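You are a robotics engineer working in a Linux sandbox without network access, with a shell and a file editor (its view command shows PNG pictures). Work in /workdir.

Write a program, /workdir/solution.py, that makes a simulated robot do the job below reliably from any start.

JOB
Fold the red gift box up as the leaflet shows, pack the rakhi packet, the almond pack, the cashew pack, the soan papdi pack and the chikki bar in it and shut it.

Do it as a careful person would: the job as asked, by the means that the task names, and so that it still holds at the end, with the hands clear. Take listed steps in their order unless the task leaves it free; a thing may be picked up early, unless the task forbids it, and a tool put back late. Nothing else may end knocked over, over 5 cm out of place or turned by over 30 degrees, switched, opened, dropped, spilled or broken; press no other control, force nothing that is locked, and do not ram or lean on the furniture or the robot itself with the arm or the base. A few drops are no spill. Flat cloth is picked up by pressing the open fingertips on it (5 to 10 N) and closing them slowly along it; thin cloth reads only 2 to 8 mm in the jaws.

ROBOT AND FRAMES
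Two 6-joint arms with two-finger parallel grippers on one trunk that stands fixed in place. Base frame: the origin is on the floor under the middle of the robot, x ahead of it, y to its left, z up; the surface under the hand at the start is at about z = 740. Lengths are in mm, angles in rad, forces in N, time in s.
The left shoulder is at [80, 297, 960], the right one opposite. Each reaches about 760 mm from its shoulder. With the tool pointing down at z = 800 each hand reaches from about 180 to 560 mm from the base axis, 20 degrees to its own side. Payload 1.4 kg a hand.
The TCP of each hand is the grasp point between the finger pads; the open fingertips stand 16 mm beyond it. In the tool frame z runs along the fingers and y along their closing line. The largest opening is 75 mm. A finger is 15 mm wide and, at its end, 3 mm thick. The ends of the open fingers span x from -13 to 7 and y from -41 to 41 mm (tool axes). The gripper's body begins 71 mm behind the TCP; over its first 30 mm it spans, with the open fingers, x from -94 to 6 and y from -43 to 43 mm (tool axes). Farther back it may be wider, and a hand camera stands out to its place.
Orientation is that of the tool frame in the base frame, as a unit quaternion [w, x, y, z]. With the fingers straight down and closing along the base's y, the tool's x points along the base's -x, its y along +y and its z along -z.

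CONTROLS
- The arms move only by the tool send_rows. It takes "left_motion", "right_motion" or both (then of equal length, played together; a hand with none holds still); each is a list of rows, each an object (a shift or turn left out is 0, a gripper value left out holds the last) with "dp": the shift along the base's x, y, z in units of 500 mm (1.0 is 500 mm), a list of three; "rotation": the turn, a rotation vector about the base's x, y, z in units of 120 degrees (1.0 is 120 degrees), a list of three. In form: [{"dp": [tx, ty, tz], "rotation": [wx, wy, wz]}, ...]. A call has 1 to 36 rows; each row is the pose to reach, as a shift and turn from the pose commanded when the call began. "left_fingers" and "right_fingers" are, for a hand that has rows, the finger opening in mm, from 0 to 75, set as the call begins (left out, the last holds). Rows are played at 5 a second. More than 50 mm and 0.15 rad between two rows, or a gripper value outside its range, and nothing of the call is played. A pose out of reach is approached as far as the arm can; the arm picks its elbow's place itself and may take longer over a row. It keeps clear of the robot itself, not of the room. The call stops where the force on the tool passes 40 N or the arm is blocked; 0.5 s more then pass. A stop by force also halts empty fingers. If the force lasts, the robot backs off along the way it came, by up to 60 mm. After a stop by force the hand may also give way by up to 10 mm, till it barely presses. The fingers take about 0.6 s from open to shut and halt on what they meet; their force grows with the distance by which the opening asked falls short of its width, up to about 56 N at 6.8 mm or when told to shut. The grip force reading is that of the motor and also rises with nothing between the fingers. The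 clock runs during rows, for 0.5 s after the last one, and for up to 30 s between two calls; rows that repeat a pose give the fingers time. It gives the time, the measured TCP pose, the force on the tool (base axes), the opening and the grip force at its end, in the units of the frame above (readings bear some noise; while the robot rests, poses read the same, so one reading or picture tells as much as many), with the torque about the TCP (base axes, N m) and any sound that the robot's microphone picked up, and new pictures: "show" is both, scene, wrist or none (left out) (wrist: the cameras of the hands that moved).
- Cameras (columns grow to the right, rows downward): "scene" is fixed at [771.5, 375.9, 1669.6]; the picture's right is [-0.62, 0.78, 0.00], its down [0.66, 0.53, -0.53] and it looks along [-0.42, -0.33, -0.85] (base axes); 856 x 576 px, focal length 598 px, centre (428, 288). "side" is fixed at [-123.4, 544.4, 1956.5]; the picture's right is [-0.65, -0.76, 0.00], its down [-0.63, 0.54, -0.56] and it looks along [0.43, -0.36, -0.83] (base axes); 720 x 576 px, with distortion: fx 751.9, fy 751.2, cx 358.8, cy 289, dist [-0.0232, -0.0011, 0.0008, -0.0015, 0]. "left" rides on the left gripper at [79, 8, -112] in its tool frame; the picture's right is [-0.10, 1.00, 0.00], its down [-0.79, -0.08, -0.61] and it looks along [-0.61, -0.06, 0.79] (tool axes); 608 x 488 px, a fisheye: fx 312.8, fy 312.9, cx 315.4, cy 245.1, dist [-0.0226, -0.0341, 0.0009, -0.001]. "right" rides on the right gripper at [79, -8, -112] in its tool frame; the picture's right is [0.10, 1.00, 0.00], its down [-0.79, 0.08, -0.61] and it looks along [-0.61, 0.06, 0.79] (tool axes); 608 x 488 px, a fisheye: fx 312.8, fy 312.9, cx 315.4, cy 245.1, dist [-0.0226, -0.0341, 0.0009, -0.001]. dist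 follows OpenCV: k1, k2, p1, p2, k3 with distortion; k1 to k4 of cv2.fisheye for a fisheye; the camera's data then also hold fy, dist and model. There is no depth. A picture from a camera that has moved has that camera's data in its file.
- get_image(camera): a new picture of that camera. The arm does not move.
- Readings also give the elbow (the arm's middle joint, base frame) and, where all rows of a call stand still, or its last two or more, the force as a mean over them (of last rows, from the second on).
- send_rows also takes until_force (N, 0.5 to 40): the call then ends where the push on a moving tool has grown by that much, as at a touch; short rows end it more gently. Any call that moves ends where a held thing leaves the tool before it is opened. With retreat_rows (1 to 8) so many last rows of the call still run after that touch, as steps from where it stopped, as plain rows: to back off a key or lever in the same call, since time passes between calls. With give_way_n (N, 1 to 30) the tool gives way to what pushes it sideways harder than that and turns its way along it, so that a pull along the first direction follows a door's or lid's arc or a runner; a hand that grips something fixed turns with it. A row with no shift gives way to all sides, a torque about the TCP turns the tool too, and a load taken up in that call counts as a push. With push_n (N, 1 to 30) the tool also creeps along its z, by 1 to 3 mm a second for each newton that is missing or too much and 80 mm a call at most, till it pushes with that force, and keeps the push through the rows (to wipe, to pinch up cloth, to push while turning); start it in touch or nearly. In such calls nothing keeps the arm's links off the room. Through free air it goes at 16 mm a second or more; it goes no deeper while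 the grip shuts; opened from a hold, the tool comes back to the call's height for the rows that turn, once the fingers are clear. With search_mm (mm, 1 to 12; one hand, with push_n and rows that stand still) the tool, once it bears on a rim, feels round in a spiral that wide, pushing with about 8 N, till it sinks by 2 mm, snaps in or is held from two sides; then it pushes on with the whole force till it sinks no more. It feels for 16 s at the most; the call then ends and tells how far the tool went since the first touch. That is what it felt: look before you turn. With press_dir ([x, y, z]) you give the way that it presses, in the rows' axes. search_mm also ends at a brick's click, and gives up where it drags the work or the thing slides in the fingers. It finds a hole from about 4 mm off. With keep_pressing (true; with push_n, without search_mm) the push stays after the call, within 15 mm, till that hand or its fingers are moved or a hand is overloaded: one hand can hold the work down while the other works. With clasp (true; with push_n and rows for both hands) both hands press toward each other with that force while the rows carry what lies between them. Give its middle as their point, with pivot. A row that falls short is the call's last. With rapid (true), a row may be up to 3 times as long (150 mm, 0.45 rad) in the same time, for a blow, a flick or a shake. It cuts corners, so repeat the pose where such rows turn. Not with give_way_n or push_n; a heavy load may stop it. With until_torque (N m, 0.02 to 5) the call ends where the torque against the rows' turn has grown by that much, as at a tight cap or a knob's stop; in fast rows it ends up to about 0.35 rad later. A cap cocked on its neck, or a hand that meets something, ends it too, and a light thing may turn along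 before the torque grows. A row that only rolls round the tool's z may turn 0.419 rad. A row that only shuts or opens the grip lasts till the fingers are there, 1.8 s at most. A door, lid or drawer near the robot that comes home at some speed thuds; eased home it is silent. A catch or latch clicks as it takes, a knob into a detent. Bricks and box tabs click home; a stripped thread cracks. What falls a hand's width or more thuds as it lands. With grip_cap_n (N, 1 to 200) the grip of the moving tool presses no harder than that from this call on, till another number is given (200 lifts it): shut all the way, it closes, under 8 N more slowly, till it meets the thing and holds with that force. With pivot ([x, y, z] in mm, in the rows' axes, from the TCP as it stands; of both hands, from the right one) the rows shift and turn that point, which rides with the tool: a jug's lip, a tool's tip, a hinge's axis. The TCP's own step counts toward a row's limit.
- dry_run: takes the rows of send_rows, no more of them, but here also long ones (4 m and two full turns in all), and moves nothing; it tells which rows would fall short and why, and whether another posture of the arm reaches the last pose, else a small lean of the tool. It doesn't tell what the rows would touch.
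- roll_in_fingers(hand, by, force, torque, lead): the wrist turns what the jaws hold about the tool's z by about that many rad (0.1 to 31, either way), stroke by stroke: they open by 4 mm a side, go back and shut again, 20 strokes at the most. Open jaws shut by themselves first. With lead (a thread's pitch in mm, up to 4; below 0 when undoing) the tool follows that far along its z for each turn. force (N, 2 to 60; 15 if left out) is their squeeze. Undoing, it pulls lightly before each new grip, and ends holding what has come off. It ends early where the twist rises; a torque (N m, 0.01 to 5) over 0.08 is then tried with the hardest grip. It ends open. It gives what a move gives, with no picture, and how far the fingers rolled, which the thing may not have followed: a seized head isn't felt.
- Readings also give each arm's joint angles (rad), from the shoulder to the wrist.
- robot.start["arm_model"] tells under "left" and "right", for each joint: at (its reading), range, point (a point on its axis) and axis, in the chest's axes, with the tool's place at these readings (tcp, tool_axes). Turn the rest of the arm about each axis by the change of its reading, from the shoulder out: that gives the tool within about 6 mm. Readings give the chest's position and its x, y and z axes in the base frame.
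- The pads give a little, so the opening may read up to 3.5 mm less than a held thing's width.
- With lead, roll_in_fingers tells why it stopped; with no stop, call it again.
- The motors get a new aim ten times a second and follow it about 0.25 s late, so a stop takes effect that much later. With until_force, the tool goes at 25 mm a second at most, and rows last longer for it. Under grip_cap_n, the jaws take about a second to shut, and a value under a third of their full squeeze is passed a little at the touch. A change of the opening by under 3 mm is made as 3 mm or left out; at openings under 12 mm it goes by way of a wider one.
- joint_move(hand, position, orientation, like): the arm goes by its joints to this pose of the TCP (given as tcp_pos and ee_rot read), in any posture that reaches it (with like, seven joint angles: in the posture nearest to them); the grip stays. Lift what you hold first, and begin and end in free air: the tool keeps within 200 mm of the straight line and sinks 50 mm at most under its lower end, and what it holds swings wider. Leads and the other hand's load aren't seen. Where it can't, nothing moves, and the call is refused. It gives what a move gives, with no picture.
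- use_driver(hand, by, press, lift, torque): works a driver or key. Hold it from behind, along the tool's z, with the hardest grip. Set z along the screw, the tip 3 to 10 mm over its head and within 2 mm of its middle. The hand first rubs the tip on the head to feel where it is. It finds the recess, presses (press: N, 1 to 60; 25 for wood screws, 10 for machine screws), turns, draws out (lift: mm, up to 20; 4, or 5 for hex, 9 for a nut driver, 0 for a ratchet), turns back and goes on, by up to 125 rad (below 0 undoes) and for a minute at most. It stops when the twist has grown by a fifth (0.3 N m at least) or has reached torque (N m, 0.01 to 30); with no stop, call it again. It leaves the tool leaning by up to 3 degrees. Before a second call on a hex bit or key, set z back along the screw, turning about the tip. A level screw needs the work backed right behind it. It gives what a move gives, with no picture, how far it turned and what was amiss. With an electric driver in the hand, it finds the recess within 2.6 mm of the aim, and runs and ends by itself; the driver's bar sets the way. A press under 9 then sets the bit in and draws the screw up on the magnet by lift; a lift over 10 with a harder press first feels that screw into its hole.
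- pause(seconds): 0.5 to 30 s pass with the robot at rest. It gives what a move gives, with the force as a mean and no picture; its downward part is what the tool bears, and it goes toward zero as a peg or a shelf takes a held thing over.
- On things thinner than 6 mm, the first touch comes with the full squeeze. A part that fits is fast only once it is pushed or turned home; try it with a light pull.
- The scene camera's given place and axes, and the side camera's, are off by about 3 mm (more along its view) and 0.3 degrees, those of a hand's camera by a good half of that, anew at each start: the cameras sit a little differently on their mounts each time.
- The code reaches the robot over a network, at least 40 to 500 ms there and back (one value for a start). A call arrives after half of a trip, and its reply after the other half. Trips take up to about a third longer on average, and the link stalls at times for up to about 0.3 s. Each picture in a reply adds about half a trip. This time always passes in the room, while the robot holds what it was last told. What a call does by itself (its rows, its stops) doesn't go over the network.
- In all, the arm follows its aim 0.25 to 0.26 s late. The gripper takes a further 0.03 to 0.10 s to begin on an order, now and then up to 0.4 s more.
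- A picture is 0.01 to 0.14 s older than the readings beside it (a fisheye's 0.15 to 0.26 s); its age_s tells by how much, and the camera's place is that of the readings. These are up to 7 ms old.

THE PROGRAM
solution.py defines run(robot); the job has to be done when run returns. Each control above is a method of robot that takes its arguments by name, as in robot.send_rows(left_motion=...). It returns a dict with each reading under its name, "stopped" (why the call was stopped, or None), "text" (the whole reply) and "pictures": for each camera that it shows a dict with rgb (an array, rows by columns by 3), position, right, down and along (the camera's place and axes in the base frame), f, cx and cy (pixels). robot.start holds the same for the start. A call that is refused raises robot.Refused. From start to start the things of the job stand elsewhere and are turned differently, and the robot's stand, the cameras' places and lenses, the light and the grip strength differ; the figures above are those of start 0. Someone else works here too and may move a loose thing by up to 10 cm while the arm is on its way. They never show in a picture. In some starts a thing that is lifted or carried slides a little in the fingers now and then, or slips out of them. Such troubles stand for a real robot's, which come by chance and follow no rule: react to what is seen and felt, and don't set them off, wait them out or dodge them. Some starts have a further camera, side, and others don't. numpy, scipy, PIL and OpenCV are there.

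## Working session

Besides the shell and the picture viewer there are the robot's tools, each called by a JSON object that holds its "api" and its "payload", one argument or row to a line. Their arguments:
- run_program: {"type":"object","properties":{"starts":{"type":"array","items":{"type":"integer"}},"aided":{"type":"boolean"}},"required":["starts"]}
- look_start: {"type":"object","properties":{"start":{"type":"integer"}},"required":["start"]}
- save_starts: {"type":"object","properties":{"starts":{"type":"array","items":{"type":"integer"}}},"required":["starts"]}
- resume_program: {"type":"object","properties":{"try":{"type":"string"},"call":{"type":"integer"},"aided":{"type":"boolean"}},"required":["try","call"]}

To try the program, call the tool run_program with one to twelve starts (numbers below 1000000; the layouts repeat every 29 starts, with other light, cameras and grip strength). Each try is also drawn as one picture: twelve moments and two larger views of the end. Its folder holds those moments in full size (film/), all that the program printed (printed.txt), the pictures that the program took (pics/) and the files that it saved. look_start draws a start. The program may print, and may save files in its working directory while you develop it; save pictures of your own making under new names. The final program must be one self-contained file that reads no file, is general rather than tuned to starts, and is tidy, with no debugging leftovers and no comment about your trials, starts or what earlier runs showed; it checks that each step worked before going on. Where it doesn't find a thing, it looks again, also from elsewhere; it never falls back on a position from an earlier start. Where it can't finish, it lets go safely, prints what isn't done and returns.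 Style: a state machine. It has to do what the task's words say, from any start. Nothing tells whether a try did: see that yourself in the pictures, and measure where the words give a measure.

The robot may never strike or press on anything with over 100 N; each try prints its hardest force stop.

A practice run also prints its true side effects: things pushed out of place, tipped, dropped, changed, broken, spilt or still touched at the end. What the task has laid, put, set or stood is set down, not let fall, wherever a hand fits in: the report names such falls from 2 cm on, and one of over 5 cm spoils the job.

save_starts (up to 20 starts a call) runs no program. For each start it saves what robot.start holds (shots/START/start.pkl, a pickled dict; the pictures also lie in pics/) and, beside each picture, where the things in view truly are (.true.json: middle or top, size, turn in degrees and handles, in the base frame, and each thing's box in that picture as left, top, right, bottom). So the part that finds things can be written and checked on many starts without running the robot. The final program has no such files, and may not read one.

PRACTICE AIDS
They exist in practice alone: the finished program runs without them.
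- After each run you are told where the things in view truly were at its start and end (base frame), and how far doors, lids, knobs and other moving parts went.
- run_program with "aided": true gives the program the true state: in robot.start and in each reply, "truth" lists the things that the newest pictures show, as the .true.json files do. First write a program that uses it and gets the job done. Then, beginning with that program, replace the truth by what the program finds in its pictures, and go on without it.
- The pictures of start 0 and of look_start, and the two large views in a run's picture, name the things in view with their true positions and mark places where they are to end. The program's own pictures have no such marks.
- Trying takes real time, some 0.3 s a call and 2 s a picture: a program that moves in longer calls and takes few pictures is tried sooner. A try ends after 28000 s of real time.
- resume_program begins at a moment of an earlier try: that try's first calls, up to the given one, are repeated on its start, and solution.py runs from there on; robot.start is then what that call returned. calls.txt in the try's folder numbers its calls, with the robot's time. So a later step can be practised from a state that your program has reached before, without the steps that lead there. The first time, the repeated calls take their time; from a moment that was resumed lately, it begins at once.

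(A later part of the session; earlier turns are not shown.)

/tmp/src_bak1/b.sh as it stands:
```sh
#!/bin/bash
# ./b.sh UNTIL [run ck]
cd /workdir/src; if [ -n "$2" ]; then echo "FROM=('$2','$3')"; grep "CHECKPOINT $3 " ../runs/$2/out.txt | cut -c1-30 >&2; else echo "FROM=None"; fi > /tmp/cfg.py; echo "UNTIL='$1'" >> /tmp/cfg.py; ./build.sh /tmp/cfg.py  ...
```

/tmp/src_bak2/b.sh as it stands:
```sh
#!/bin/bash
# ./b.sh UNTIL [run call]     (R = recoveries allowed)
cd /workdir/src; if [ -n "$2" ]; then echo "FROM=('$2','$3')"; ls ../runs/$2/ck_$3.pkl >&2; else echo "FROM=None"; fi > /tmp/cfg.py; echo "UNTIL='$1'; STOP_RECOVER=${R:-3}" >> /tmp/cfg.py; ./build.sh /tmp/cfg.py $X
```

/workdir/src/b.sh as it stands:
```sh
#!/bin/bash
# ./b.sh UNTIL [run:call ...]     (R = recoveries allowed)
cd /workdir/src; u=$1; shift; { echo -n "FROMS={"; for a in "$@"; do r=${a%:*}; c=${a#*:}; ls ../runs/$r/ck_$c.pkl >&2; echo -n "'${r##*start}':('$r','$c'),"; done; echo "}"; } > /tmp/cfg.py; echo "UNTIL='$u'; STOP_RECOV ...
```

```bash
cd /workdir && wc -l src/*.py && cat b.sh && cat src/h_fold.py
```

```text
   194 src/a_kin.py
    85 src/b_cam.py
   131 src/c_carton.py
   189 src/d_track.py
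    18 src/digest.py
    18 src/dr.py
    43 src/dv.py
   359 src/e_arms.py
     6 src/ed.py
   159 src/f_plan.py
   234 src/g_steps.py
   246 src/h_fold.py
   223 src/i_pack.py
   267 src/j_see.py
   310 src/k_job.py
    45 src/mock.py
     4 src/sh.py
    10 src/st.py
    22 src/t1.py
    14 src/t2.py
    15 src/t3.py
    31 src/t4.py
    21 src/t5.py
    22 src/t6.py
    15 src/t7.py
    14 src/t8.py
    21 src/t9.py
    40 src/x1.py
    11 src/x2.py
    11 src/x3.py
    70 src/x_dev.py
  2848 totalcat: b.sh: No such file or directory
```

```bash
cd /workdir && cat src/g_steps.py
```

```text
from f_plan import *  #DEV
# ---------------------------------------------------------------- ways to work the card
# A crease's frame has x toward the panel's free edge as it lies flat, y along the crease and z up.

ALONG = {"side": (-58, 0, 58), "wing": (-22, 22), "flap": (-50, 0, 50), "inner": (-18, 18)}
TILTS = rad([-24, -12, 0, 12, 24])
LID, LID_RAISED = family("back"), rad(75)


def stance(lean, side, tilt=0.0):
    """Tool axes that close across a crease, leaning out over it and tilted along it."""
    z = np.array([-np.sin(lean), 0, -np.cos(lean)])
    y = side * np.array([-np.cos(lean), 0, np.sin(lean)])
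    return np.c_[np.cross(y, z), y, z] @ about(Y, tilt)


def radial(a):
    return np.stack([np.cos(a), 0 * a, np.sin(a)], -1)


def some(rows, count):
    return rows[np.linspace(0, len(rows) - 1, count).round().astype(int)]


def holding(hinge):
    """The other hand's step while that crease is bent."""
    if hinge == "front":
        return hold_step([(x, y, 0) for x in (-35, 0, 35) for y in (25, 50)], 20)
    if hinge == "flap":
        return hold_step([(x, y, 0) for x in (-35, 0, 35) for y in (-20, 30, 60)], 14)
    s = np.sign(PANELS[hinge].crease[0, 3])
    rows, force = ((-62, 0, 62), 24) if "side" in hinge else ((120, 165, 215, 270), 18)
    return hold_step([(-s * x, y, abs(x - 20) / 100 + (y == 120) / 2) for x in (-25, 5, 35) for y in rows], force)


def pry_step(name):
    length = PANELS[name].length
    level = np.arcsin(CARD / (length + 10))
    keys = [((6, 0, 45), level), ((6, 0, 0), level), ((-18, 0, 42), -0.7)]
    ways = []
    for side, tilt, along in product((1, -1), TILTS, ALONG[name.rstrip("+-")]):
        outer = lowest_corner(stance(0, side, tilt), -side * (length + 19) / 2)
        edge = np.array([length, along, -CARD / 2])
        poses = [frame(edge + by, stance(lean, side, tilt), outer) for by, lean in keys]
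        ways.append(Way(poses, outer, abs(along) / 300 + 4 * abs(tilt), side=side, tilt=tilt, level=level))
    return Step("pry up the " + name, name, ways, length + 19, family(name), force=20, support=-4)


def sweep(edge, hinge, rest, last, lean, overhangs):
    """The fingertip's way and push that carry an edge round a crease, from where it rests up to the angle last."""
    first, radius = np.arctan2(edge[2], edge[0]), norm(edge)
    a = np.linspace(first, first + last - rest, int((last - rest) * radius / (5 if radius < 80 else 10)) + 2)
    depth = np.minimum(max(edge[2] + CARD / 2, 4) + 8 * (a - first), 12.5 if radius < 80 else 16)
    if overhangs:  # the other finger, coming down on the card, limits the depth
        depth = np.maximum(depth, np.minimum(edge[2] - CARD / 2 + 75 * np.sin(lean), 16 - 2 * (a - first)))
    points = radius * radial(a) - depth[:, None] * radial(np.maximum(a, np.pi / 2 - lean))
    turning = crease_moment(hinge, a - first + rest, rest) / norm(points)
    grip = np.clip(2 - (a + lean - rad(10)) / rad(35), 0, 1) * (4 if radius < 80 else 2.5)
    return points, turning[:, None] * radial(a + np.pi / 2) - grip[:, None] * radial(a)


def splayed_ears(side):
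    """Where a side's ears go, in its crease's frame, as it is folded far over; a hand that stops them stops the side."""
    ears, boxes = family(side)[1:], []
    for folded, splayed in rad([(147, -28), (154, -50), (158, -66)]):
        frames = panel_frames(np.eye(4), {**dict.fromkeys(FOLDS, 0), side: folded, **dict.fromkeys(ears, splayed)})
        boxes += [(np.linalg.inv(frames["floor"] @ PANELS[side].crease) @ T, half) for T, half in panel_boxes(frames, ears)]
    return boxes


def fold_step(name, hinge, edge, rest, last, overhangs):
    ways = []
    leans = rad([15, 11] if overhangs else [10, 6, 1])
    for lean in leans:
        points = sweep(edge, hinge, rest, last, lean, overhangs)[0]
        points = np.vstack([points[0] + (8, 0, 50), points[0] + X * 12, some(points, 6)])
        for side, tilt, along in product((1, -1), rad([-30, -15, 0, 15, 30]), ALONG[name.rstrip("+-")]):
            R = stance(lean, side, tilt)
            tip = lowest_corner(R, -side * 37.5)
            cost = abs(along) / 200 + abs(tilt) / 2 + 6 * (leans[0] - lean)
            ways.append(Way(frame(points + Y * along, R, tip), tip, cost, R=R, along=along, lean=lean))
    swept = splayed_ears(hinge) if "side" in hinge else ()
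    return Step("fold the " + hinge, hinge, ways, 75, family(hinge), holding(hinge), swept=swept)


def ear_sweep(name, angle, headings, lean, tilt):
    """The tool's poses, its working point and its push round an ear's crease, in the box's frame."""
    s, e = np.sign(PANELS[name].crease[:2, 3])
    a = np.linspace(angle - rad(17), rad(160), int((rad(177) - angle) / rad(10)) + 2)
    turns = np.linspace(*headings, len(a))
    points = 44 * np.c_[-np.sin(a), np.cos(a), 0 * a]
    face = np.array([np.cos(turns[0]), np.sin(turns[0]), 0])
    points[0] += face * max(60 * np.sin(turns[0] - angle) + 13 - points[0] @ face, 0)  # the whole finger clears the ear
    points = (points + (103, 83.3, 11)) * (s, e, 1)
    turns = (s < 0) * np.pi + s * e * turns
    tip = np.array([6, -s * e * 37.5, 16])
    pushes = np.c_[-s * np.cos(a), -e * np.sin(a), 0 * a] * np.clip(0.3 + (a - angle) / 2.5, 0, 1.4)[:, None]
    return frame(points, about(Z, turns) @ stance(lean, s * e, tilt), tip), tip, pushes


def ear_step(name, angle):
    ways = []
    for first, last, tilt, lean in product(rad([-35, -18, 0]), rad([0, 20, 40]), rad([0, 14, 28]), rad([10, 1])):
        poses, tip, _ = ear_sweep(name, angle, (first, last), lean, tilt)
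        keys = [shifted(poses[0], Z * 62), *some(poses, 6), shifted(poses[max(len(poses) - 10, 0)], Z * 62)]
        ways.append(Way(keys, tip, abs(first - min(angle, 0)) + abs(last - 0.45) + abs(tilt - 0.2) + (lean < 0.1) / 2,
                        style=((first, last), lean, tilt)))
    spots = [(x, y, 0) for x in (-40, 0, 40) for y in ((40, 115, 170) if "fore" in name else (-40, -110))]
    return Step("fold the ear " + name, "box", ways, 75, [name] + family(PANELS[name].parent), hold_step(spots, 16))


def pinch_step(name, angle, alongs, height):
    """Closing the fingers on a standing panel, so that it stands at that angle."""
    ways = []
    for side, tilt, along in product((1, -1), TILTS, alongs):
        R = stance(np.pi / 2 - angle, side, tilt)
        tip, point = lowest_corner(R), height * radial(np.array(angle)) + Y * along
        ways.append(Way(frame([point + Z * (68 - height), point], R, tip), tip, abs(tilt) + abs(along) / 200))
    return Step("pinch the " + name, name, ways, 56, [name])


def slide_step(move):
    """Sliding the flat blank under the fingertips of both hands; move is its new pose in its present frame."""
    path = blend(np.eye(4), move, np.linspace(0, 1, 3), np.zeros(3))
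    step, step.helper = (hold_step([(x, y, abs(x) / 150 + abs(y - rows[0]) / 150) for x in (-60, 0, 60) for y in rows], 8,
                                   path=path) for rows in ((-60, -115, -5), (215, 165, 110, 270)))
    step.title = "slide the blank"
    return step


def drag_step(angles, move):
    """Sliding the carton by a standing side."""
    ways, path = [], blend(np.eye(4), move, np.linspace(0, 1, 4), np.zeros(3))
    for name in [name for name in ("side+", "side-") if angles[name] > rad(55)]:
        crease = panel_frames(np.eye(4), angles)["floor"] @ PANELS[name].crease
        for way in pinch_step(name, max(angles[name], rad(84)), (-30, 0, 30), 12).ways:
            hover, pinch = crease @ way.poses
            ways.append(Way([hover, *(path @ pinch), path[-1] @ hover], way.tip, way.cost, name=name))
    return Step("slide the carton", "box", ways, 56, NAMES)


def tuck_sweep(angles):
    """The way and push of a fingertip that take the front strip up and over, in the front crease's frame."""
    front, top, inner = (angles[name] for name in family("front"))
    last = max(rad(192), np.pi / 2 + top + inner)
    turns = np.linspace(front + top + inner, last, int((last - front - top - inner) / rad(7)) + 2)
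    crease = WALL * radial(np.minimum(turns - top - inner, np.pi / 2)) + TOP * radial(turns - inner)
    points = crease + PANELS["inner"].length * radial(turns) - 13 * radial(np.maximum(turns, rad(85)))
    return points, np.interp(turns, rad([110, 180]), [1.5, 3.2])[:, None] * radial(turns + np.pi / 2)


def tuck_step(angles):
    points, forces = tuck_sweep(angles)
    clear = points[0] - 18 * radial(np.array(max(sum(angles[name] for name in family("front")) + np.pi / 2, np.pi)))
    keys, ways = np.vstack([clear + Z * 45, clear, some(points, 5)]), []
    for side, tilt in product((1, -1), TILTS):
        R = stance(rad(14), side, tilt)
        tip = lowest_corner(R, side * 26)
        astride = frame([(-40, 0, 15), (-32, 0, 85)], stance(-rad(2), side, tilt), tip)
        ways.append(Way([*frame(keys, R, tip), *astride], tip, abs(tilt), R=R, side=side, tilt=tilt))
    holder = hold_step([(x, y, 0) for x in (-20, 0, 20) for y in (45, 58, 70)], 18)
    return Step("tuck in the front", "front", ways, 52, family("front") + ["fore+", "fore-"], holder)


def click_step():
    """Pressing on the top of the front wall with the shut fingers."""
    ways = []
    for side, tilt, along in product((1, -1), TILTS, (-25, 0, 25)):
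        R = stance(0, side, tilt)
        tip = lowest_corner(R)
        ways.append(Way(frame([(-4, along, WALL + 14), (-4, along, WALL + 2)], R, tip), tip, abs(tilt) + abs(along) / 100))
    return Step("click the tabs home", "front", ways, 0, family("front") + ["fore+", "fore-"], force=27)


def lid_states(angles, totals):
    """The carton's frames as the lid is pushed up through those angles to the table; the back wall goes first."""
    states, now = [], angles["back"] + angles["lid"]
    for total in totals:
        back = min(angles["back"] + 0.88 * (total - now), rad(89))
        states.append(panel_frames(np.eye(4), {**angles, "back": back, "lid": total - back}))
    return states


def hold_under_lid(states):
    swept = [box for frames in states for box in panel_boxes(frames, LID)]
    return hold_step([(x, y, 0) for x in (-30, 0, 30) for y in (-15, -40)], 14, swept)


def lift_step(angles):
    """Raising the lid by one of its standing wings, which pivots a little between the fingers."""
    totals = np.linspace(angles["back"] + angles["lid"], LID_RAISED, 9)
    states, ways = lid_states(angles, totals), []
    for name, s in (("wing+", 1), ("wing-", -1)):
        creases = np.array([frames["lid"] @ PANELS[name].crease for frames in states])
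        for way in pinch_step(name, angles[name], (s * 15,), 22).ways:
            poses = creases @ way.poses[1]
            slip = about(Y, -0.5 * (totals - totals[0]) * np.sign(poses[0, 0, 1]))
            poses = frame(place(poses, way.tip), poses[:, :3, :3] @ slip, way.tip)
            if poses[0, 1, 0] > 0:  # the fingers' broad side faces away from the flap
                ways.append(Way([creases[0] @ way.poses[0], *poses], way.tip, abs(poses[0, 1, 2] + 0.2)))
    return Step("fold the back wall up", "box", ways, 40, ["lid", "wing+", "wing-"], hold_under_lid(states))


def shut_step(angles):
    """Pushing the lid over from behind with the tips of the shut fingers."""
    now, ways = angles["back"] + angles["lid"], []
    totals = np.linspace(now, np.pi, int((np.pi - now) / rad(8)) + 2)
    states = lid_states(angles, totals)
    lids = np.array([frames["lid"] @ PANELS["back"].crease for frames in states])
    turn = PANELS["back"].crease[:3, :3]
    for lean, side, tilt, along in product(rad([40, 28]), (1, -1), TILTS, (-30, 0, 30)):
        R = turn @ stance(lean, side, tilt)
        tip = lowest_corner(R, side * 3)
        rim = np.maximum(totals, np.pi / 2 - lean + rad(10))
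        depth = np.interp(totals, rad([60, 125]), [20, 55])  # sliding down the upright lid keeps the tray on the table
        points = place(lids, (216, along, -CARD / 2)) - depth[:, None] * radial(rim) @ turn.T
        points[:, 2] = np.maximum(points[:, 2], 6)
        clear = points[0] + Y * 22
        ways.append(Way(frame([clear - 45 * R[:, 2], clear, *points], R, tip), tip,
                        abs(tilt) + abs(along) / 100 + (lean < 0.6) * (now < 0.8),
                        pushes=np.interp(totals, rad([15, 100, 145, 165]), [0, 1.3, 1.8, 4])[:, None] * radial(totals + np.pi / 2) @ turn.T))
    return Step("shut the lid", "box", ways, 0, LID, guide_step())


def guide_step():
    """Fingers astride the front wall: they hold the carton, and the back of one leads the flap in behind the wall."""
    ways, lean = [], rad(26)
    for side, tilt, along in product((1, -1), TILTS, (-30, 0, 30)):
        R, astride = stance(lean, side, tilt), np.array([-4.8, along, 44])
        tip, out = lowest_corner(R), radial(np.pi / 2 - lean)
        ways.append(Way(frame([astride + 24 * out, astride, astride + 55 * out], R, tip), tip, abs(tilt) + abs(along) / 100))
    return Step("guide the flap", "front", ways, 30, family("front") + ["fore+", "fore-"])
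```

```bash
cd /workdir && ls; cat src/b.sh; cat src/h_fold.py
```

```text
__pycache__
dev
pics
runs
shots
solution.py
src
start0
#!/bin/bash
# ./b.sh UNTIL [run:call ...]     (R = recoveries allowed)
cd /workdir/src; u=$1; shift; { echo -n "FROMS={"; for a in "$@"; do r=${a%:*}; c=${a#*:}; ls ../runs/$r/ck_$c.pkl >&2; echo -n "'${r##*start}':('$r','$c'),"; done; echo "}"; } > /tmp/cfg.py; echo "UNTIL='$u'; STOP_RECOVER=${R:-3}" >> /tmp/cfg.py; ./build.sh /tmp/cfg.py $X
from g_steps import *  #DEV
# ---------------------------------------------------------------- working the card

SLIDE_SHARE = 0.68  # of the way that the fingertips go, the blank under them follows about this much

class Folder(Planner):
    """The steps that move and bend the carton."""

    def edge(self, name, hinge):
        """The lower corner of a panel's free edge, in the frame of the crease that is to bend."""
        panel = PANELS[name]
        point = place(self.tracker.frames()[name] @ panel.crease, (panel.length, 0, -CARD / 2))
        return local(self.rig.origin(hinge), point) * (1, 0, 1)

    def overhangs(self, name):
        """Whether a finger can get under the panel's edge beside the table."""
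        along = np.array(ALONG[name.rstrip("+-")])
        edge = place(self.rig.origin(name), PANELS[name].length * X + along[:, None] * Y)
        return edge[:, 0].max() < self.rig.table_edge - 10

    def slide(self, target):
        """Presses both hands on the blank and slides it to a pose."""
        move = blend(np.eye(4), np.linalg.inv(self.tracker.box) @ target, np.array([0.9 / SLIDE_SHARE]), np.zeros(3))[0]
        plans = self.take_up(slide_step(move))
        self.press(plans[0])
        count = int(norm(move[:3, 3]) / 12 + abs(heading_of(move)) / 0.06) + 3
        path, paths = self.tracker.box @ blend(np.eye(4), move, np.linspace(0, 1, count), np.zeros(3)), {}
        for plan in plans:
            poses = path @ plan.poses[1]
            pushes = (0.45 * unit(np.gradient(place(poses, plan.tip), axis=0)) - Z) * plan.step.force
            paths[plan.arm] = plan.arm.rows(self.tracker.joints(plan.arm.hand, poses)[0], pushes, plan.tip)
        grips = [local(self.tracker.box, place(plan.arm.pose, plan.tip)) for plan in plans]
        self.rig.play(paths)
        for plan in plans: note("slid", "floor", plan.arm)  #DEV
        ends = [place(plan.arm.pose, plan.tip) for plan in plans]
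        heading = np.arctan2(*(ends[1] - ends[0])[1::-1]) - np.arctan2(*(grips[1] - grips[0])[1::-1])
        moved = frame(np.mean(ends, 0), about(Z, heading), np.mean(grips, 0))
        moved = blend(self.tracker.box, moved, np.array([SLIDE_SHARE]), np.zeros(3))[0]
        self.tracker.assume([0, 1, 2], [*moved[:2, 3], heading_of(moved)], [4 + norm(move[:3, 3]) / 8] * 2 + [0.06])
        log("predicted", self.tracker.x[:2], deg(self.tracker.x[2]))  #DEV
        self.let_go(plans[0])
        self.let_go(plans[1], rest=1, look=True)

    def drag(self, target):
        """Pinches a standing side and slides the carton to a pose."""
        start = self.tracker.box
        plan = self.take_up(drag_step(self.tracker.angles, np.linalg.inv(start) @ target))[0]
        arm, poses = plan.arm, plan.at(plan.poses)
        arm.approach(poses[0], plan.tip)
        arm.glide(plan.at(plan.poses[1]), tip=plan.tip, step=15, rest=0)
        arm.stay(4, fingers=0, cap=20)
        note("pinch", plan.name, arm, plan.tip)  #DEV
        grasp = np.linalg.inv(self.tracker.box) @ arm.pose
        arm.glide(poses[2:-1], tip=plan.tip, step=16, turn=0.07)
        arm.settle()
        note("dragged", "floor", arm)  #DEV
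        arm.stay(2, fingers=30)
        moved = arm.pose @ np.linalg.inv(grasp)
        self.tracker.assume([0, 1, 2], [*moved[:2, 3], heading_of(moved)], [6, 6, 0.07])
        self.tracker.assume_fold(plan.name, self.tracker.angles[plan.name], rad(6))
        log("predicted", self.tracker.x[:2], deg(self.tracker.x[2]))  #DEV
        arm.rise(75, look=True)

    def pry(self, name):
        """Lifts the edge of a flat panel: one finger holds its parent down, the other nips the edge; the hand leans in."""
        plan = self.take_up(pry_step(name))[0]
        arm, outer, length = plan.arm, plan.tip, PANELS[name].length
        middle, inner = outer * (1, 0, 1), outer * (1, -(length + 5) / plan.opening, 1)
        arm.approach(plan.at(shifted(plan.poses[1], Z * 12)), middle)
        arm.glide(plan.at([plan.poses[1]] * 2), [NO_FORCE, -Z * 9], middle, step=6, rest=0)
        note("land", name, arm, outer)  #DEV
        arm.stay(2, fingers=length + 7)
        arm.glide(arm.pose, -Z * 22, middle, rest=0)
        note("seat", name, arm, outer * (1, arm.opening / plan.opening, 1))  #DEV
        pivot, seated = place(arm.pose, inner), arm.pose[:3, :3]
        arm.glide(arm.pose, -Z * 24, inner * (1, 0.7, 1), rest=0)
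        arm.stay(2, fingers=length - 4, cap=13)
        note("nip", name, arm, outer * (1, arm.opening / plan.opening, 1))  #DEV
        reached = 0.0
        for leans in rad(np.linspace(2, 38 if name == "inner" else 31, 18)).reshape(3, -1):
            poses = frame(np.tile(pivot, (len(leans), 1)), about(self.rig.origin(name)[:3, 1], -leans) @ seated, inner)
            if arm.squeeze < 2.5 or arm.opening < length - 3 or not arm.glide(poses, -Z * 24, inner, rest=0):
                break
            reached = leans[-1] * (1.15 if arm.squeeze > 2.5 else 0.85)
            note(f"lean {deg(reached):.0f}", name, arm, inner)  #DEV
        arm.glide(arm.goal, tip=inner, rest=0, fingers=arm.opening + 6)
        self.tracker.loosen(4)
        for panel, share in (("top", 0.45), ("inner", 0.55)) if name == "inner" else ((name, 1),):
            self.tracker.assume_fold(panel, max(self.tracker.angles[panel], rest_angle(reached * share)), rad(4))
        arm.glide([shifted(arm.goal, Z * 25), plan.at(shifted(plan.poses[0], -X * 15))], look=True)

    def fold(self, name, hinge, last):
        """Hooks a fingerpad under a lifted edge and carries it round, while the other hand holds the carton."""
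        overhangs = self.overhangs(name)
        plan, holder = self.take_up(fold_step(name, hinge, self.edge(name, hinge), self.tracker.angles[hinge], last,
                                              overhangs))
        arm = plan.arm

        def poses(points):
            return plan.at(frame(points + Y * plan.along, plan.R, plan.tip))

        arm.approach(plan.at(shifted(plan.poses[1], Z * 14)), plan.tip)
        points, forces = sweep(self.edge(name, hinge), hinge, self.tracker.angles[hinge], last, plan.lean, overhangs)
        forces = forces @ self.rig.origin(hinge)[:3, :3].T
        landing = -Z * 2.5 * (points[0, 2] + overhangs * (75 * np.sin(plan.lean) - CARD) < 2)
        arm.glide(poses(points[0] + [(9, 0, 4), (5, 0, 0), (0, 0, 0)]), [NO_FORCE, landing, forces[0] + landing], plan.tip,
                  step=6, rest=0)
        note("hook", hinge, arm, plan.tip)  #DEV
        for part in np.array_split(np.arange(len(points)), 2):  #DEV
            arm.glide(poses(points[part]), forces[part], plan.tip, rest=0); note("sweep", hinge, arm, plan.tip)  #DEV
        #FIN arm.glide(poses(points), forces, plan.tip, rest=0)
        if last > rad(150):
            arm.glide(poses(points[-1] - Z * 3), forces[-1] - Z * (0 if "side" in name else 5), plan.tip, rest=0)
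            note("more", hinge, arm, plan.tip)  #DEV
        rest = max(rest_angle(last) + rad(5), self.tracker.angles[hinge])
        turned = np.unwrap(np.arctan2(points[:, 2], points[:, 0]))
        back = np.flatnonzero(turned > turned[-1] - (last - rest) - rad(14))[::-2]
        away = points[back[-1]] * 1.1 + X * 5
        easing = np.minimum(np.linspace(0.8, 0, len(back)), 4 / norm(forces[back]))[:, None] * forces[back]
        arm.glide(poses(np.vstack([points[back], away, away + Z * 35])), [*easing, NO_FORCE, NO_FORCE], plan.tip, rest=0)
        self.tracker.loosen(1)
        self.tracker.assume_fold(hinge, rest, rad(6))
        if "side" in name:
            for ear in family(name)[1:]:
                self.tracker.assume_fold(ear, -rad(33), rad(10))
        self.let_go(holder)
        arm.rise(20, look=True)

    def fold_ear(self, name):
        """Sweeps a finger round an ear's crease, low down so that the side keeps its angle, till the ear stays in."""
        plan, holder = self.take_up(ear_step(name, self.tracker.angles[name]))
        arm = plan.arm
        arm.approach(plan.hover(), plan.tip)
        poses, tip, forces = ear_sweep(name, self.tracker.angles[name], *plan.style)
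        poses, forces = plan.at(poses), forces @ self.tracker.box[:3, :3].T
        arm.glide(poses[0], tip=tip, step=15, rest=0)
        note("down", name, arm, None)  #DEV
        for part in np.array_split(np.arange(len(poses)), 2):  #DEV
            arm.glide(poses[part], forces[part], tip, step=14, turn=0.14, rest=0); note("sweep", name, arm, None)  #DEV
        #FIN arm.glide(poses, forces, tip, step=14, turn=0.14, rest=0)
        back = poses[:-12:-2]
        arm.glide([*back, shifted(back[-1], Z * 65)], tip=tip, rest=0)
        side = PANELS[name].parent
        self.tracker.loosen(1)
        self.tracker.assume_fold(name, rad(87), rad(6))
        self.tracker.assume_fold(side, self.tracker.angles[side] - rad(4), rad(5))
        self.let_go(holder)
        arm.stay(look=True)

    def straighten(self, name, angle):
        """Pinches a standing panel, which leaves it parallel to the fingers."""
        plan = self.take_up(pinch_step(name, angle, (-22, 0, 22), 12))[0]
        arm = plan.arm
        arm.glide(plan.at(plan.poses[1]), tip=plan.tip, step=15, rest=0)
        arm.stay(4, fingers=0, cap=12)
        note("pinch", name, arm, plan.tip)  #DEV
        arm.stay(1, fingers=30)
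        self.tracker.loosen(3)
        self.tracker.assume_fold(name, angle - rad(2), rad(4))
        arm.rise(75, look=True)

    def tuck(self):
        """Pushes the raised front strip up, over and down, and closes the fingers on the double wall."""
        plan, holder = self.take_up(tuck_step(self.tracker.angles))
        arm, turn = plan.arm, self.rig.origin("front")[:3, :3].T
        arm.approach(plan.at(plan.poses[1]), plan.tip)
        points, forces = tuck_sweep(self.tracker.angles)
        for part in np.array_split(np.arange(len(points)), 3):  #DEV
            arm.glide(plan.at(frame(points[part], plan.R, plan.tip)), forces[part] @ turn, plan.tip, step=10, rest=0); note("sweep", "front", arm, plan.tip)  #DEV
        #FIN arm.glide(plan.at(frame(points, plan.R, plan.tip)), forces @ turn, plan.tip, step=10, rest=0)

        def move(opening, outer, height, lean, push, **how):
            """Takes the outer fingertip that far from the front wall, and the inner one to that height."""
            R = stance(rad(lean), plan.side, plan.tilt)
            tip = lowest_corner(R, plan.side * opening / 2)
            arm.glide(plan.at(frame((outer - opening, 0, height), R, tip)), -push * Z, tip, step=5, turn=0.06,
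                      **{"rest": 0, **how})
            note("down", "front", arm, tip)  #DEV

        for opening, height, lean in ((45, 36, 8), (37, 26, 2), (28, 18, -2)):
            move(opening, 1, height, lean, 2.5, fingers=opening, cap=25)
        move(9, 1, 16, -2, 0, fingers=0, cap=14, rest=3)
        for lean in (-7, -14):
            if arm.opening > 10.8:
                move(arm.opening, 1, 10, lean, 4, fingers=0, cap=35, rest=2)
        move(9, 1, 8, -2, 22, rest=2)
        move(9, 1, 8, -2, 2)
        move(60, 26, 14, 0, 0, fingers=66, rest=2)
        arm.rise(70)
        self.let_go(holder)
        self.tracker.loosen(4, rad(3))
        for name in ("front", "top", "inner", "fore+", "fore-", "side+", "side-"):
            self.tracker.assume_fold(name, np.pi / 2, rad(4))
        arm.rise(35, look=True)

    def click(self):
        """Presses on the front wall, so that its tabs click into the floor."""
        plan = self.take_up(click_step())[0]
        plan.arm.approach(plan.hover(), plan.tip)
        self.press(plan)
        note("click", "front", plan.arm, plan.tip)  #DEV
        self.let_go(plan, rest=1, look=True)

    def lift_lid(self):
        """Takes the lid by a standing wing and raises it, which bends the back wall up."""
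        plan, holder = self.take_up(lift_step(self.tracker.angles))
        arm = plan.arm
        arm.approach(plan.hover(), plan.tip)
        arm.glide(plan.at(plan.poses[1]), tip=plan.tip, step=15, rest=0)
        arm.stay(4, fingers=0, cap=10)
        note("pinch", "back", arm, plan.tip)  #DEV
        arm.glide(plan.at(plan.poses[2:]), Z * 0.8, plan.tip, step=15, turn=0.08, rest=0)
        note("lifted", "back", arm, plan.tip)  #DEV
        arm.glide(plan.at(plan.poses[:4:-1]), tip=plan.tip, step=20, rest=0)
        arm.stay(2, fingers=40)
        self.tracker.loosen(1.5, rad(2))
        self.tracker.assume_fold("back", rad(15), rad(4))
        arm.glide(arm.goal @ frame(-Z * 60), look=True)
        self.let_go(holder)

    def shut(self):
        """Swings the lid down while a finger of the other hand leads its flap in, and presses it home."""
        plan, guide = self.take_up(shut_step(self.tracker.angles))
        arm, turn = plan.arm, self.tracker.box[:3, :3].T
        guide.arm.approach(guide.hover(), guide.tip)
        guide.arm.glide(guide.at(guide.poses[1]), tip=guide.tip, step=10)
        guide.arm.settle()
        guide.arm.stay(fingers=19)
        note("astride", "front", guide.arm, guide.tip)  #DEV
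        arm.glide(plan.at(plan.poses[1]), tip=plan.tip, rest=0)
        poses, pushes = plan.at(plan.poses[2:]), plan.pushes @ turn
        for part in np.split(np.arange(len(poses) - 1), [-12, -10, -8, -6, -4, -3, -2, -1]):  #DEV
            arm.glide(poses[part], pushes[part], plan.tip, step=12, rest=0); note("swing", "back", arm, plan.tip)  #DEV
        #FIN arm.glide(poses[:-1], pushes[:-1], plan.tip, step=12, rest=0)
        note("in", "front", guide.arm, guide.tip)  #DEV
        guide.arm.glide(guide.at(guide.poses[2]), tip=guide.tip, step=12, rest=0, fingers=24)
        note("out", "back", arm, plan.tip)  #DEV
        arm.glide([poses[-1]] * 2, [-Z * 4, -Z * 12], plan.tip, step=6, rest=2)
        note("home", "back", arm, plan.tip)  #DEV
        for name in LID:
            self.tracker.assume_fold(name, np.pi / 2, rad(4))
        self.tracker.loosen(4)
        self.let_go(plan, rest=1, look=True)
        note("free", "back", arm, plan.tip)  #DEV
```

```bash
cd /workdir && cat src/e_arms.py
```

```text
from d_track import *  #DEV
# ---------------------------------------------------------------- moving the arms

NO_FORCE = np.zeros(3)
SHELF = frame([40, 0, 860]), np.array([140, 415, 36])
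TRUNK = frame([0, 0, 1200]), np.array([90, 150, 330])


class Trouble(Exception):
    """A step could not be done as planned."""


def load_offset(hand, q, force, tip):
    """How far the soft joints must be told beyond q for the tool point to push with that force; and its share of
    the most that the arm may trail its command."""
    T, points, axes = chain(hand, q)
    levers = np.cross(axes, place(T, tip)[..., None, :] - points)
    offset = apply(levers, force) / STIFFNESS
    return offset, np.maximum(norm(apply(flip(levers), offset)) / 130, norm(apply(flip(axes), offset)) / 0.41)


class Arm:
    """One arm, moved in true poses: its errors, friction and softness are made up for."""

    def __init__(self, rig, hand):
        self.rig, self.hand, self.tracker = rig, hand, rig.tracker
        self.reset()
        self.in_step, self.held, self.grasp = True, None, None

    def reset(self):
        """Takes the measured pose for the commanded one, till the next rest in free air tells better."""
        self.in_step = False
        self.sent = read_pose(self.hand, self.rig.reply)
        self.aim = self.wish = self.q
        self.push, self.tip, self.lag, self.trim = NO_FORCE, TIP, np.zeros(6), np.zeros(6)

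    @property
    def q(self):
        return solve_joints(self.hand, read_pose(self.hand, self.rig.reply))[0]

    @property
    def pose(self):
        return self.tracker.true_pose(self.hand, self.q)

    @property
    def goal(self):
        return self.tracker.true_pose(self.hand, self.aim)

    @property
    def opening(self):
        return self.rig.reply[self.hand + "_gripper_width"]

    @property
    def squeeze(self):
        return self.rig.reply[self.hand + "_finger_force"]

    @property
    def force(self):
        return np.array(self.rig.reply[self.hand + "_contact_force"])

    @property
    def other(self):
        return self.rig.arms[1 - HANDS.index(self.hand)]

    def balls(self, poses=None, opening=None):
        q = solve_joints(self.hand, self.pose if poses is None else poses)[0]
        burden = self.held.filling(self.grasp) if self.held else ()
        return balls(self.hand, q, self.opening if opening is None else opening, burden)

    def rows(self, q, forces, tip):
        """The poses to tell the arm for a path of joint readings, with a push at the tool point."""
        rows, last = [], self.sent
        offset, strain = load_offset(self.hand, q, forces, tip)
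        for wish in q + self.trim + offset / np.maximum(strain, 1)[:, None]:
            self.lag = np.clip(self.lag + (wish - self.wish) / 0.002, -1, 1)
            self.wish = wish
            T = chain(self.hand, np.clip(wish + self.lag * FRICTION_LAG, LOW, HIGH))[0]
            count = int(np.max(np.divide(apart(last, T), (49, 0.147)))) + 1
            rows += list(blend(last, T, np.arange(1, count + 1) / count, np.zeros(3)))
            last = T
        self.aim, self.push, self.tip = q[-1], np.broadcast_to(forces, (len(q), 3))[-1], tip
        return rows

    def drive(self, q, forces, tip, rest=1, fingers=None, cap=200, look=False):
        grip = {} if fingers is None else {self.hand + "_fingers": float(np.clip(fingers, 0, 75)), "grip_cap_n": cap}
        return self.rig.play({self: self.rows(q, forces, tip)}, rest, look, **grip)

    def glide(self, poses, forces=NO_FORCE, tip=TIP, step=30, turn=0.12, **how):
        """Moves through true poses, the tool point going straight from one to the next."""
        poses = np.reshape(poses, (-1, 4, 4))
        path, pushes, A, a = [], [], self.goal, self.push
        for B, b in zip(poses, np.broadcast_to(forces, (len(poses), 3))):
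            count = int(max(norm(place(B, tip) - place(A, tip)) / step, apart(A, B)[1] / turn, norm(b - a) / (3 if norm(b) > norm(a) else 6))) + 1
            t = np.arange(1, count + 1) / count
            path.append(blend(A, B, t, tip))
            pushes.append(a + t[:, None] * (b - a))
            A, a = B, b
        return self.drive(self.tracker.joints(self.hand, np.concatenate(path))[0], np.concatenate(pushes), tip, **how)

    def stay(self, rest=1, **how):
        return self.drive(self.aim[None], self.push, self.tip, rest, **how)

    def settle(self, within=2.0, tries=2):
        """Takes out what the arm, in free air, has come to rest off its goal."""
        for _ in range(tries):
            log("   settle", self.hand, place(self.pose, self.tip) - place(self.goal, self.tip), deg(self.q - self.aim))  #DEV
            if norm(place(self.pose, self.tip) - place(self.goal, self.tip)) < within:
                return
            miss = self.aim - self.q
            self.trim = self.trim + np.clip(miss, -0.02, 0.02) * (abs(miss) > 0.0025)
            self.stay(0)

    def approach(self, pose, tip=TIP):
        """Takes a close look from a pose just clear of the work, and comes to rest there exactly."""
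        self.glide(pose, tip=tip, step=20, look=True)
        self.rig.verify()
        self.settle()

    def rise(self, by=70, **how):
        return self.glide(shifted(self.goal, Z * by), rest=int("look" in how), **how)

    def room(self, poses, opening, boxes=None, tips=True, table=TABLE):
        """For each pose, the least gap (mm) between this arm and the table or the boxes."""
        centres, radii = self.balls(poses, opening)
        gap = (centres[..., TIP_BALLS:, 2] - radii[TIP_BALLS:]).min(-1) - table + 4
        if not tips:
            centres, radii = centres[..., TIP_BALLS:, :], radii[TIP_BALLS:]
        return np.minimum(gap, box_gap(centres, radii, self.rig.solids() if boxes is None else boxes))

    def gap_to(self, poses, opening, others):
        """For each pose, the least gap between this arm and the given balls."""
        (centres, radii), (far, far_radii) = self.balls(poses, opening), others
        far_radii = np.broadcast_to(far_radii, far.shape[:-1]).ravel()
        gaps = (cdist(centres.reshape(-1, 3), far.reshape(-1, 3)) - far_radii).min(1)
        return (gaps.reshape(centres.shape[:-1]) - radii).min(-1)

    def parking(self):
        side = SIDE[self.hand]
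        return frame([310, 310 * side, 930], DOWN)

    def route(self, target, opening, start=None, others=None):
        """Joint postures that lead to the target without touching anything, or None."""
        start = self.goal if start is None else start
        others = others or self.other.balls()

        def gaps(q):
            T = self.tracker.true_pose(self.hand, q)
            low = T[:, 2, 3] - TABLE - 20
            return np.minimum.reduce([self.room(T, opening), self.gap_to(T, opening, others) - 10, low])

        ends = np.array([start, target])
        stops = [ends, self.parking()[None]] + [shifted(ends, Z * up + way) for up, way in DETOURS[self.hand]]
        nodes, margins = self.tracker.joints(self.hand, np.concatenate(stops))
        room = gaps(nodes)
        usable = [i for i in range(1, len(nodes)) if i == 1 or (margins[i] > 0.03 and room[i] > 12)]
        queue, reached = [(0.0, 0.0, [0])], set()
        while queue:
            _, spent, path = heapq.heappop(queue)
            i = path[-1]
            if i in reached:
                continue
            if len(path) > 1:
                a, b = nodes[path[-2]], nodes[i]
                t = np.linspace(0, 1, int(abs(b - a).max() / 0.05) + 3)
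                needed = np.minimum(12, np.minimum(room[path[-2]] - 2 + 60 * t, room[i] - 2 + 60 * (1 - t)))
                if (gaps(a + (b - a) * t[:, None]) < needed).any():
                    continue
            if i == 1:
                return nodes[path]
            reached.add(i)
            for j in usable:
                cost = spent + norm(nodes[j] - nodes[i]) + 0.2
                heapq.heappush(queue, (cost + norm(nodes[1] - nodes[j]), cost, path + [j]))
        return None

    def follow(self, nodes, **how):
        """Runs through joint postures at the pace that the rows allow."""
        path = []
        for a, b in zip(nodes, nodes[1:]):
            T = chain(self.hand, np.linspace(a, b, 9))[0]
            count = int(8 * max(np.max(np.divide(apart(A, B), (40, 0.135))) for A, B in zip(T, T[1:]))) + 1
            path.append(np.linspace(a, b, count + 1)[1:])
        self.trim = np.zeros(6)
        if not self.drive(np.concatenate(path), NO_FORCE, TIP, **how):
            raise Trouble(f"the {self.hand} arm was stopped on its way")

    def regain(self):
        """After a stop or a row that fell short: lifts the hand clear and learns where it is commanded to be."""
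        for _ in range(4):
            if self.in_step:
                return
            if self.room(self.pose, self.opening) < 8 or self.pose[2, 3] < TABLE + 35 or norm(self.force) > 9:
                self.rise(30)
                continue
            self.stay(2)
            wanted, got = chain(self.hand, self.aim)[0], read_pose(self.hand, self.rig.reply)
            log("resync", self.hand, got[:3, 3] - wanted[:3, 3])  #DEV
            self.sent = frame(self.sent[:3, 3] + got[:3, 3] - wanted[:3, 3],
                              self.sent[:3, :3] @ wanted[:3, :3].T @ got[:3, :3])
            self.aim, self.in_step = self.q, True
            self.wish = self.aim + self.trim

    def release(self):
        """Stops pushing, sets down or lets go what the fingers hold, and lifts the hand clear."""
        if self.held and self.squeeze > 3 and self.opening > self.held.size[1] - 7:
            drop = np.linspace(0, self.held.pose[2, 3] - self.held.size[2] / 2 - TABLE + 8, 20)
            self.rig.play({self: list(shifted(self.sent, -Z * drop[:, None]))}, until_force=5)
            self.reset()
        width, self.held = self.opening + 12 * (self.squeeze > 2.5 and self.opening > 1), None
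        self.glide(self.pose if self.push.any() else self.goal, rest=2, fingers=width)
        if self.goal[2, 3] < TABLE + 110:
            self.glide(shifted(self.goal, Z * (TABLE + 120 - self.goal[2, 3])), step=15)

    def travel(self, target, opening=None, **how):
        """Goes to a pose in free air, sending the other arm away if it is in the way."""
        self.regain()
        width = self.opening if opening is None else max(opening, self.opening)
        nodes = self.route(target, width) if self.gap_to(target, width, self.other.balls()) > 6 else None
        if nodes is None and not self.other.push.any():
            self.other.park()
            nodes = self.route(target, width)
        if nodes is None:
            raise Trouble(f"no free way for the {self.hand} arm")
        self.follow(nodes, **{"rest": 0, "fingers": opening, **how})

    def park(self):
        self.regain()
        if apart(self.goal, self.parking())[0] > 30:
            nodes = self.route(self.parking(), self.opening)
            if nodes is None:
                raise Trouble(f"the {self.hand} arm cannot withdraw")
            self.follow(nodes, rest=0)


DETOURS = {hand: [(up, np.array([x, y * SIDE[hand], 0])) for up in (60, 130) for x, y in
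                  ((0, 0), (-70, 0), (70, 0), (0, 100), (-60, 200), (60, 100), (0, -70), (-60, -120))] for hand in HANDS}


def agreement(views):
    """The share of the carton's edges that the views show where they are expected."""
    return (sum(view.found for view in views) + 4) / (sum(view.expected for view in views) + 4)


class Rig:
    """The robot, what it knows of the scene, and the calls between the two."""

    def __init__(self, robot):
        self.robot, self.reply = robot, robot.start
        self.tracker, self.tracking = Tracker(), False
        self.arms = [Arm(self, hand) for hand in HANDS]
        self.packs, self.furniture, self.table_edge = {}, {"shelf": SHELF, "trunk": TRUNK}, None
        self.fixed_cameras = ["scene"] + ["side"] * ("side" in robot.start["pictures"])
        self.views = [self.view(name, picture) for name, picture in robot.start["pictures"].items()]
        self.clicks = 0

    def call(self, control, **order):
        reply = control(**order)
        self.reply = {**self.reply, **reply}
        self.clicks += reply.get("text", "").count("click")
        record(self, order, reply)  #DEV
        for arm in self.arms:
            if arm.held:
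                arm.held.pose = arm.pose @ arm.grasp
        for name, picture in (reply.get("pictures") or {}).items():
            self.views = self.views[-11:] + [self.view(name, picture)]
            if self.tracking:
                self.see(self.views[-1])
        return reply

    def play(self, paths, rest=1, look=False, **order):
        """Plays each arm's rows together and rests; tells whether they ran to their end."""
        count = max(len(rows) for rows in paths.values()) + rest
        for first in range(0, count, 36):
            for arm, rows in paths.items():
                part = np.array(rows + rows[-1:] * (count - len(rows)))[first:first + 36]
                shifts = (part[:, :3, 3] - arm.sent[:3, 3]) / 500
                turns = rotvec(part[:, :3, :3] @ arm.sent[:3, :3].T) / rad(120)
                order[arm.hand + "_motion"] = [{"dp": s.tolist(), "rotation": t.tolist()} for s, t in zip(shifts, turns)]
                arm.sent = part[-1]
            if look and first + 36 >= count:
                order["show"] = "wrist"
            reply, order = self.call(self.robot.send_rows, **order), {}
            if "out of reach" in reply["text"] or reply["stopped"]: log("STOP", reply["stopped"], [l[:200] for l in reply["text"].split("\n") if "reach" in l]); log("  trail", [np.round(apart(arm.sent, read_pose(arm.hand, reply)), 2).tolist() for arm in paths])  #DEV
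            for arm in paths:
                arm.in_step &= "out of reach" not in reply["text"]
                if reply["stopped"]:
                    arm.reset()
            if reply["stopped"]:
                return False
        return True

    def view(self, name, picture):
        view = View(name, picture)
        view.postures = {arm.hand: (arm.q, arm.opening) for arm in self.arms}
        view.q = view.postures[name][0] if name in HANDS else None
        self.tracker.aim(view)
        return view

    def see(self, view):
        """Lets a picture correct what is known, unless it does not show the carton about as expected."""
        before, fits = self.tracker.snapshot(), []
        for slip in (0, 9):
            self.tracker.loosen(slip, 0)
            view.found, view.expected = self.tracker.see(view, self.hidden)
            fits.append((agreement([view]) - slip / 70, view.found, view.expected, self.tracker.snapshot()))
            self.tracker.restore(before)
            if agreement([view]) > 0.7:
                break
        share, view.found, view.expected, after = max(fits, key=lambda fit: fit[0])
        self.tracker.restore(after if share > 0.55 and view.expected else before)
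        self.tracker.aim(view)
        for pack in self.packs.values():
            if pack.seat is not None:
                pack.pose = self.tracker.box @ pack.seat
        seen(self, view)  #DEV

    def snap(self, *hands):
        """New pictures from the fixed cameras and from these hands."""
        names = [*self.fixed_cameras, *hands]
        for name in names:
            self.call(self.robot.get_image, camera=name)
        return self.views[-len(names):]

    def verify(self):
        """Makes sure that the carton lies as it is thought to, by the newest picture and if need be by more."""
        newest = self.views[-1:]
        if agreement(newest) < 0.68 and agreement(newest + self.snap()) < 0.66:
            raise Trouble("the carton does not lie as expected")

    def hidden(self, view, points, skip=()):
        """Which points the view cannot show for the arms, the furniture or the packs."""
        rows = []
        for hand, (q, opening) in view.postures.items():
            tool = view.tool if hand == view.name else self.tracker.true_pose(hand, q)
            centres, radii = balls(hand, solve_joints(hand, tool)[0], opening)
            keep = norm(centres - view.eye) > radii + 12
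            rows.append(np.c_[centres, radii + (4 if hand == view.name else 8)][keep])
        boxes = self.solids(NAMES + ["trunk", "wall", *skip])
        boxes += [arm.held.box for arm in self.arms if arm.held and arm.held.name not in skip]
        rows, flat = np.vstack(rows), points.reshape(-1, 3)
        hidden = ~view.shows(view.project(flat), 2)
        hidden[~hidden] = view.behind(flat[~hidden], rows[:, :3], rows[:, 3], [(T, half + 4) for T, half in boxes])
        return hidden.reshape(points.shape[:-1])

    def solids(self, skip=()):
        """Boxes (pose, half size) that the arms must not touch."""
        held = [arm.held for arm in self.arms]
        boxes = [pack.box for name, pack in self.packs.items() if name not in skip and pack not in held]
        panels = panel_boxes(self.tracker.frames(), [name for name in NAMES if name not in skip])
        boxes += [(T, half) for T, half in panels if T[2, 3] + abs(T[2, :3]) @ half > TABLE + 9]
        return boxes + [box for name, box in self.furniture.items() if name not in skip]

    def origin(self, name):
        """The frame of a crease, of a pack, of the box or of the room."""
        if name in FOLDS:
            return self.tracker.frames()[PANELS[name].parent] @ PANELS[name].crease
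        return self.tracker.box if name == "box" else np.eye(4) if name == "room" else self.packs[name].pose
```

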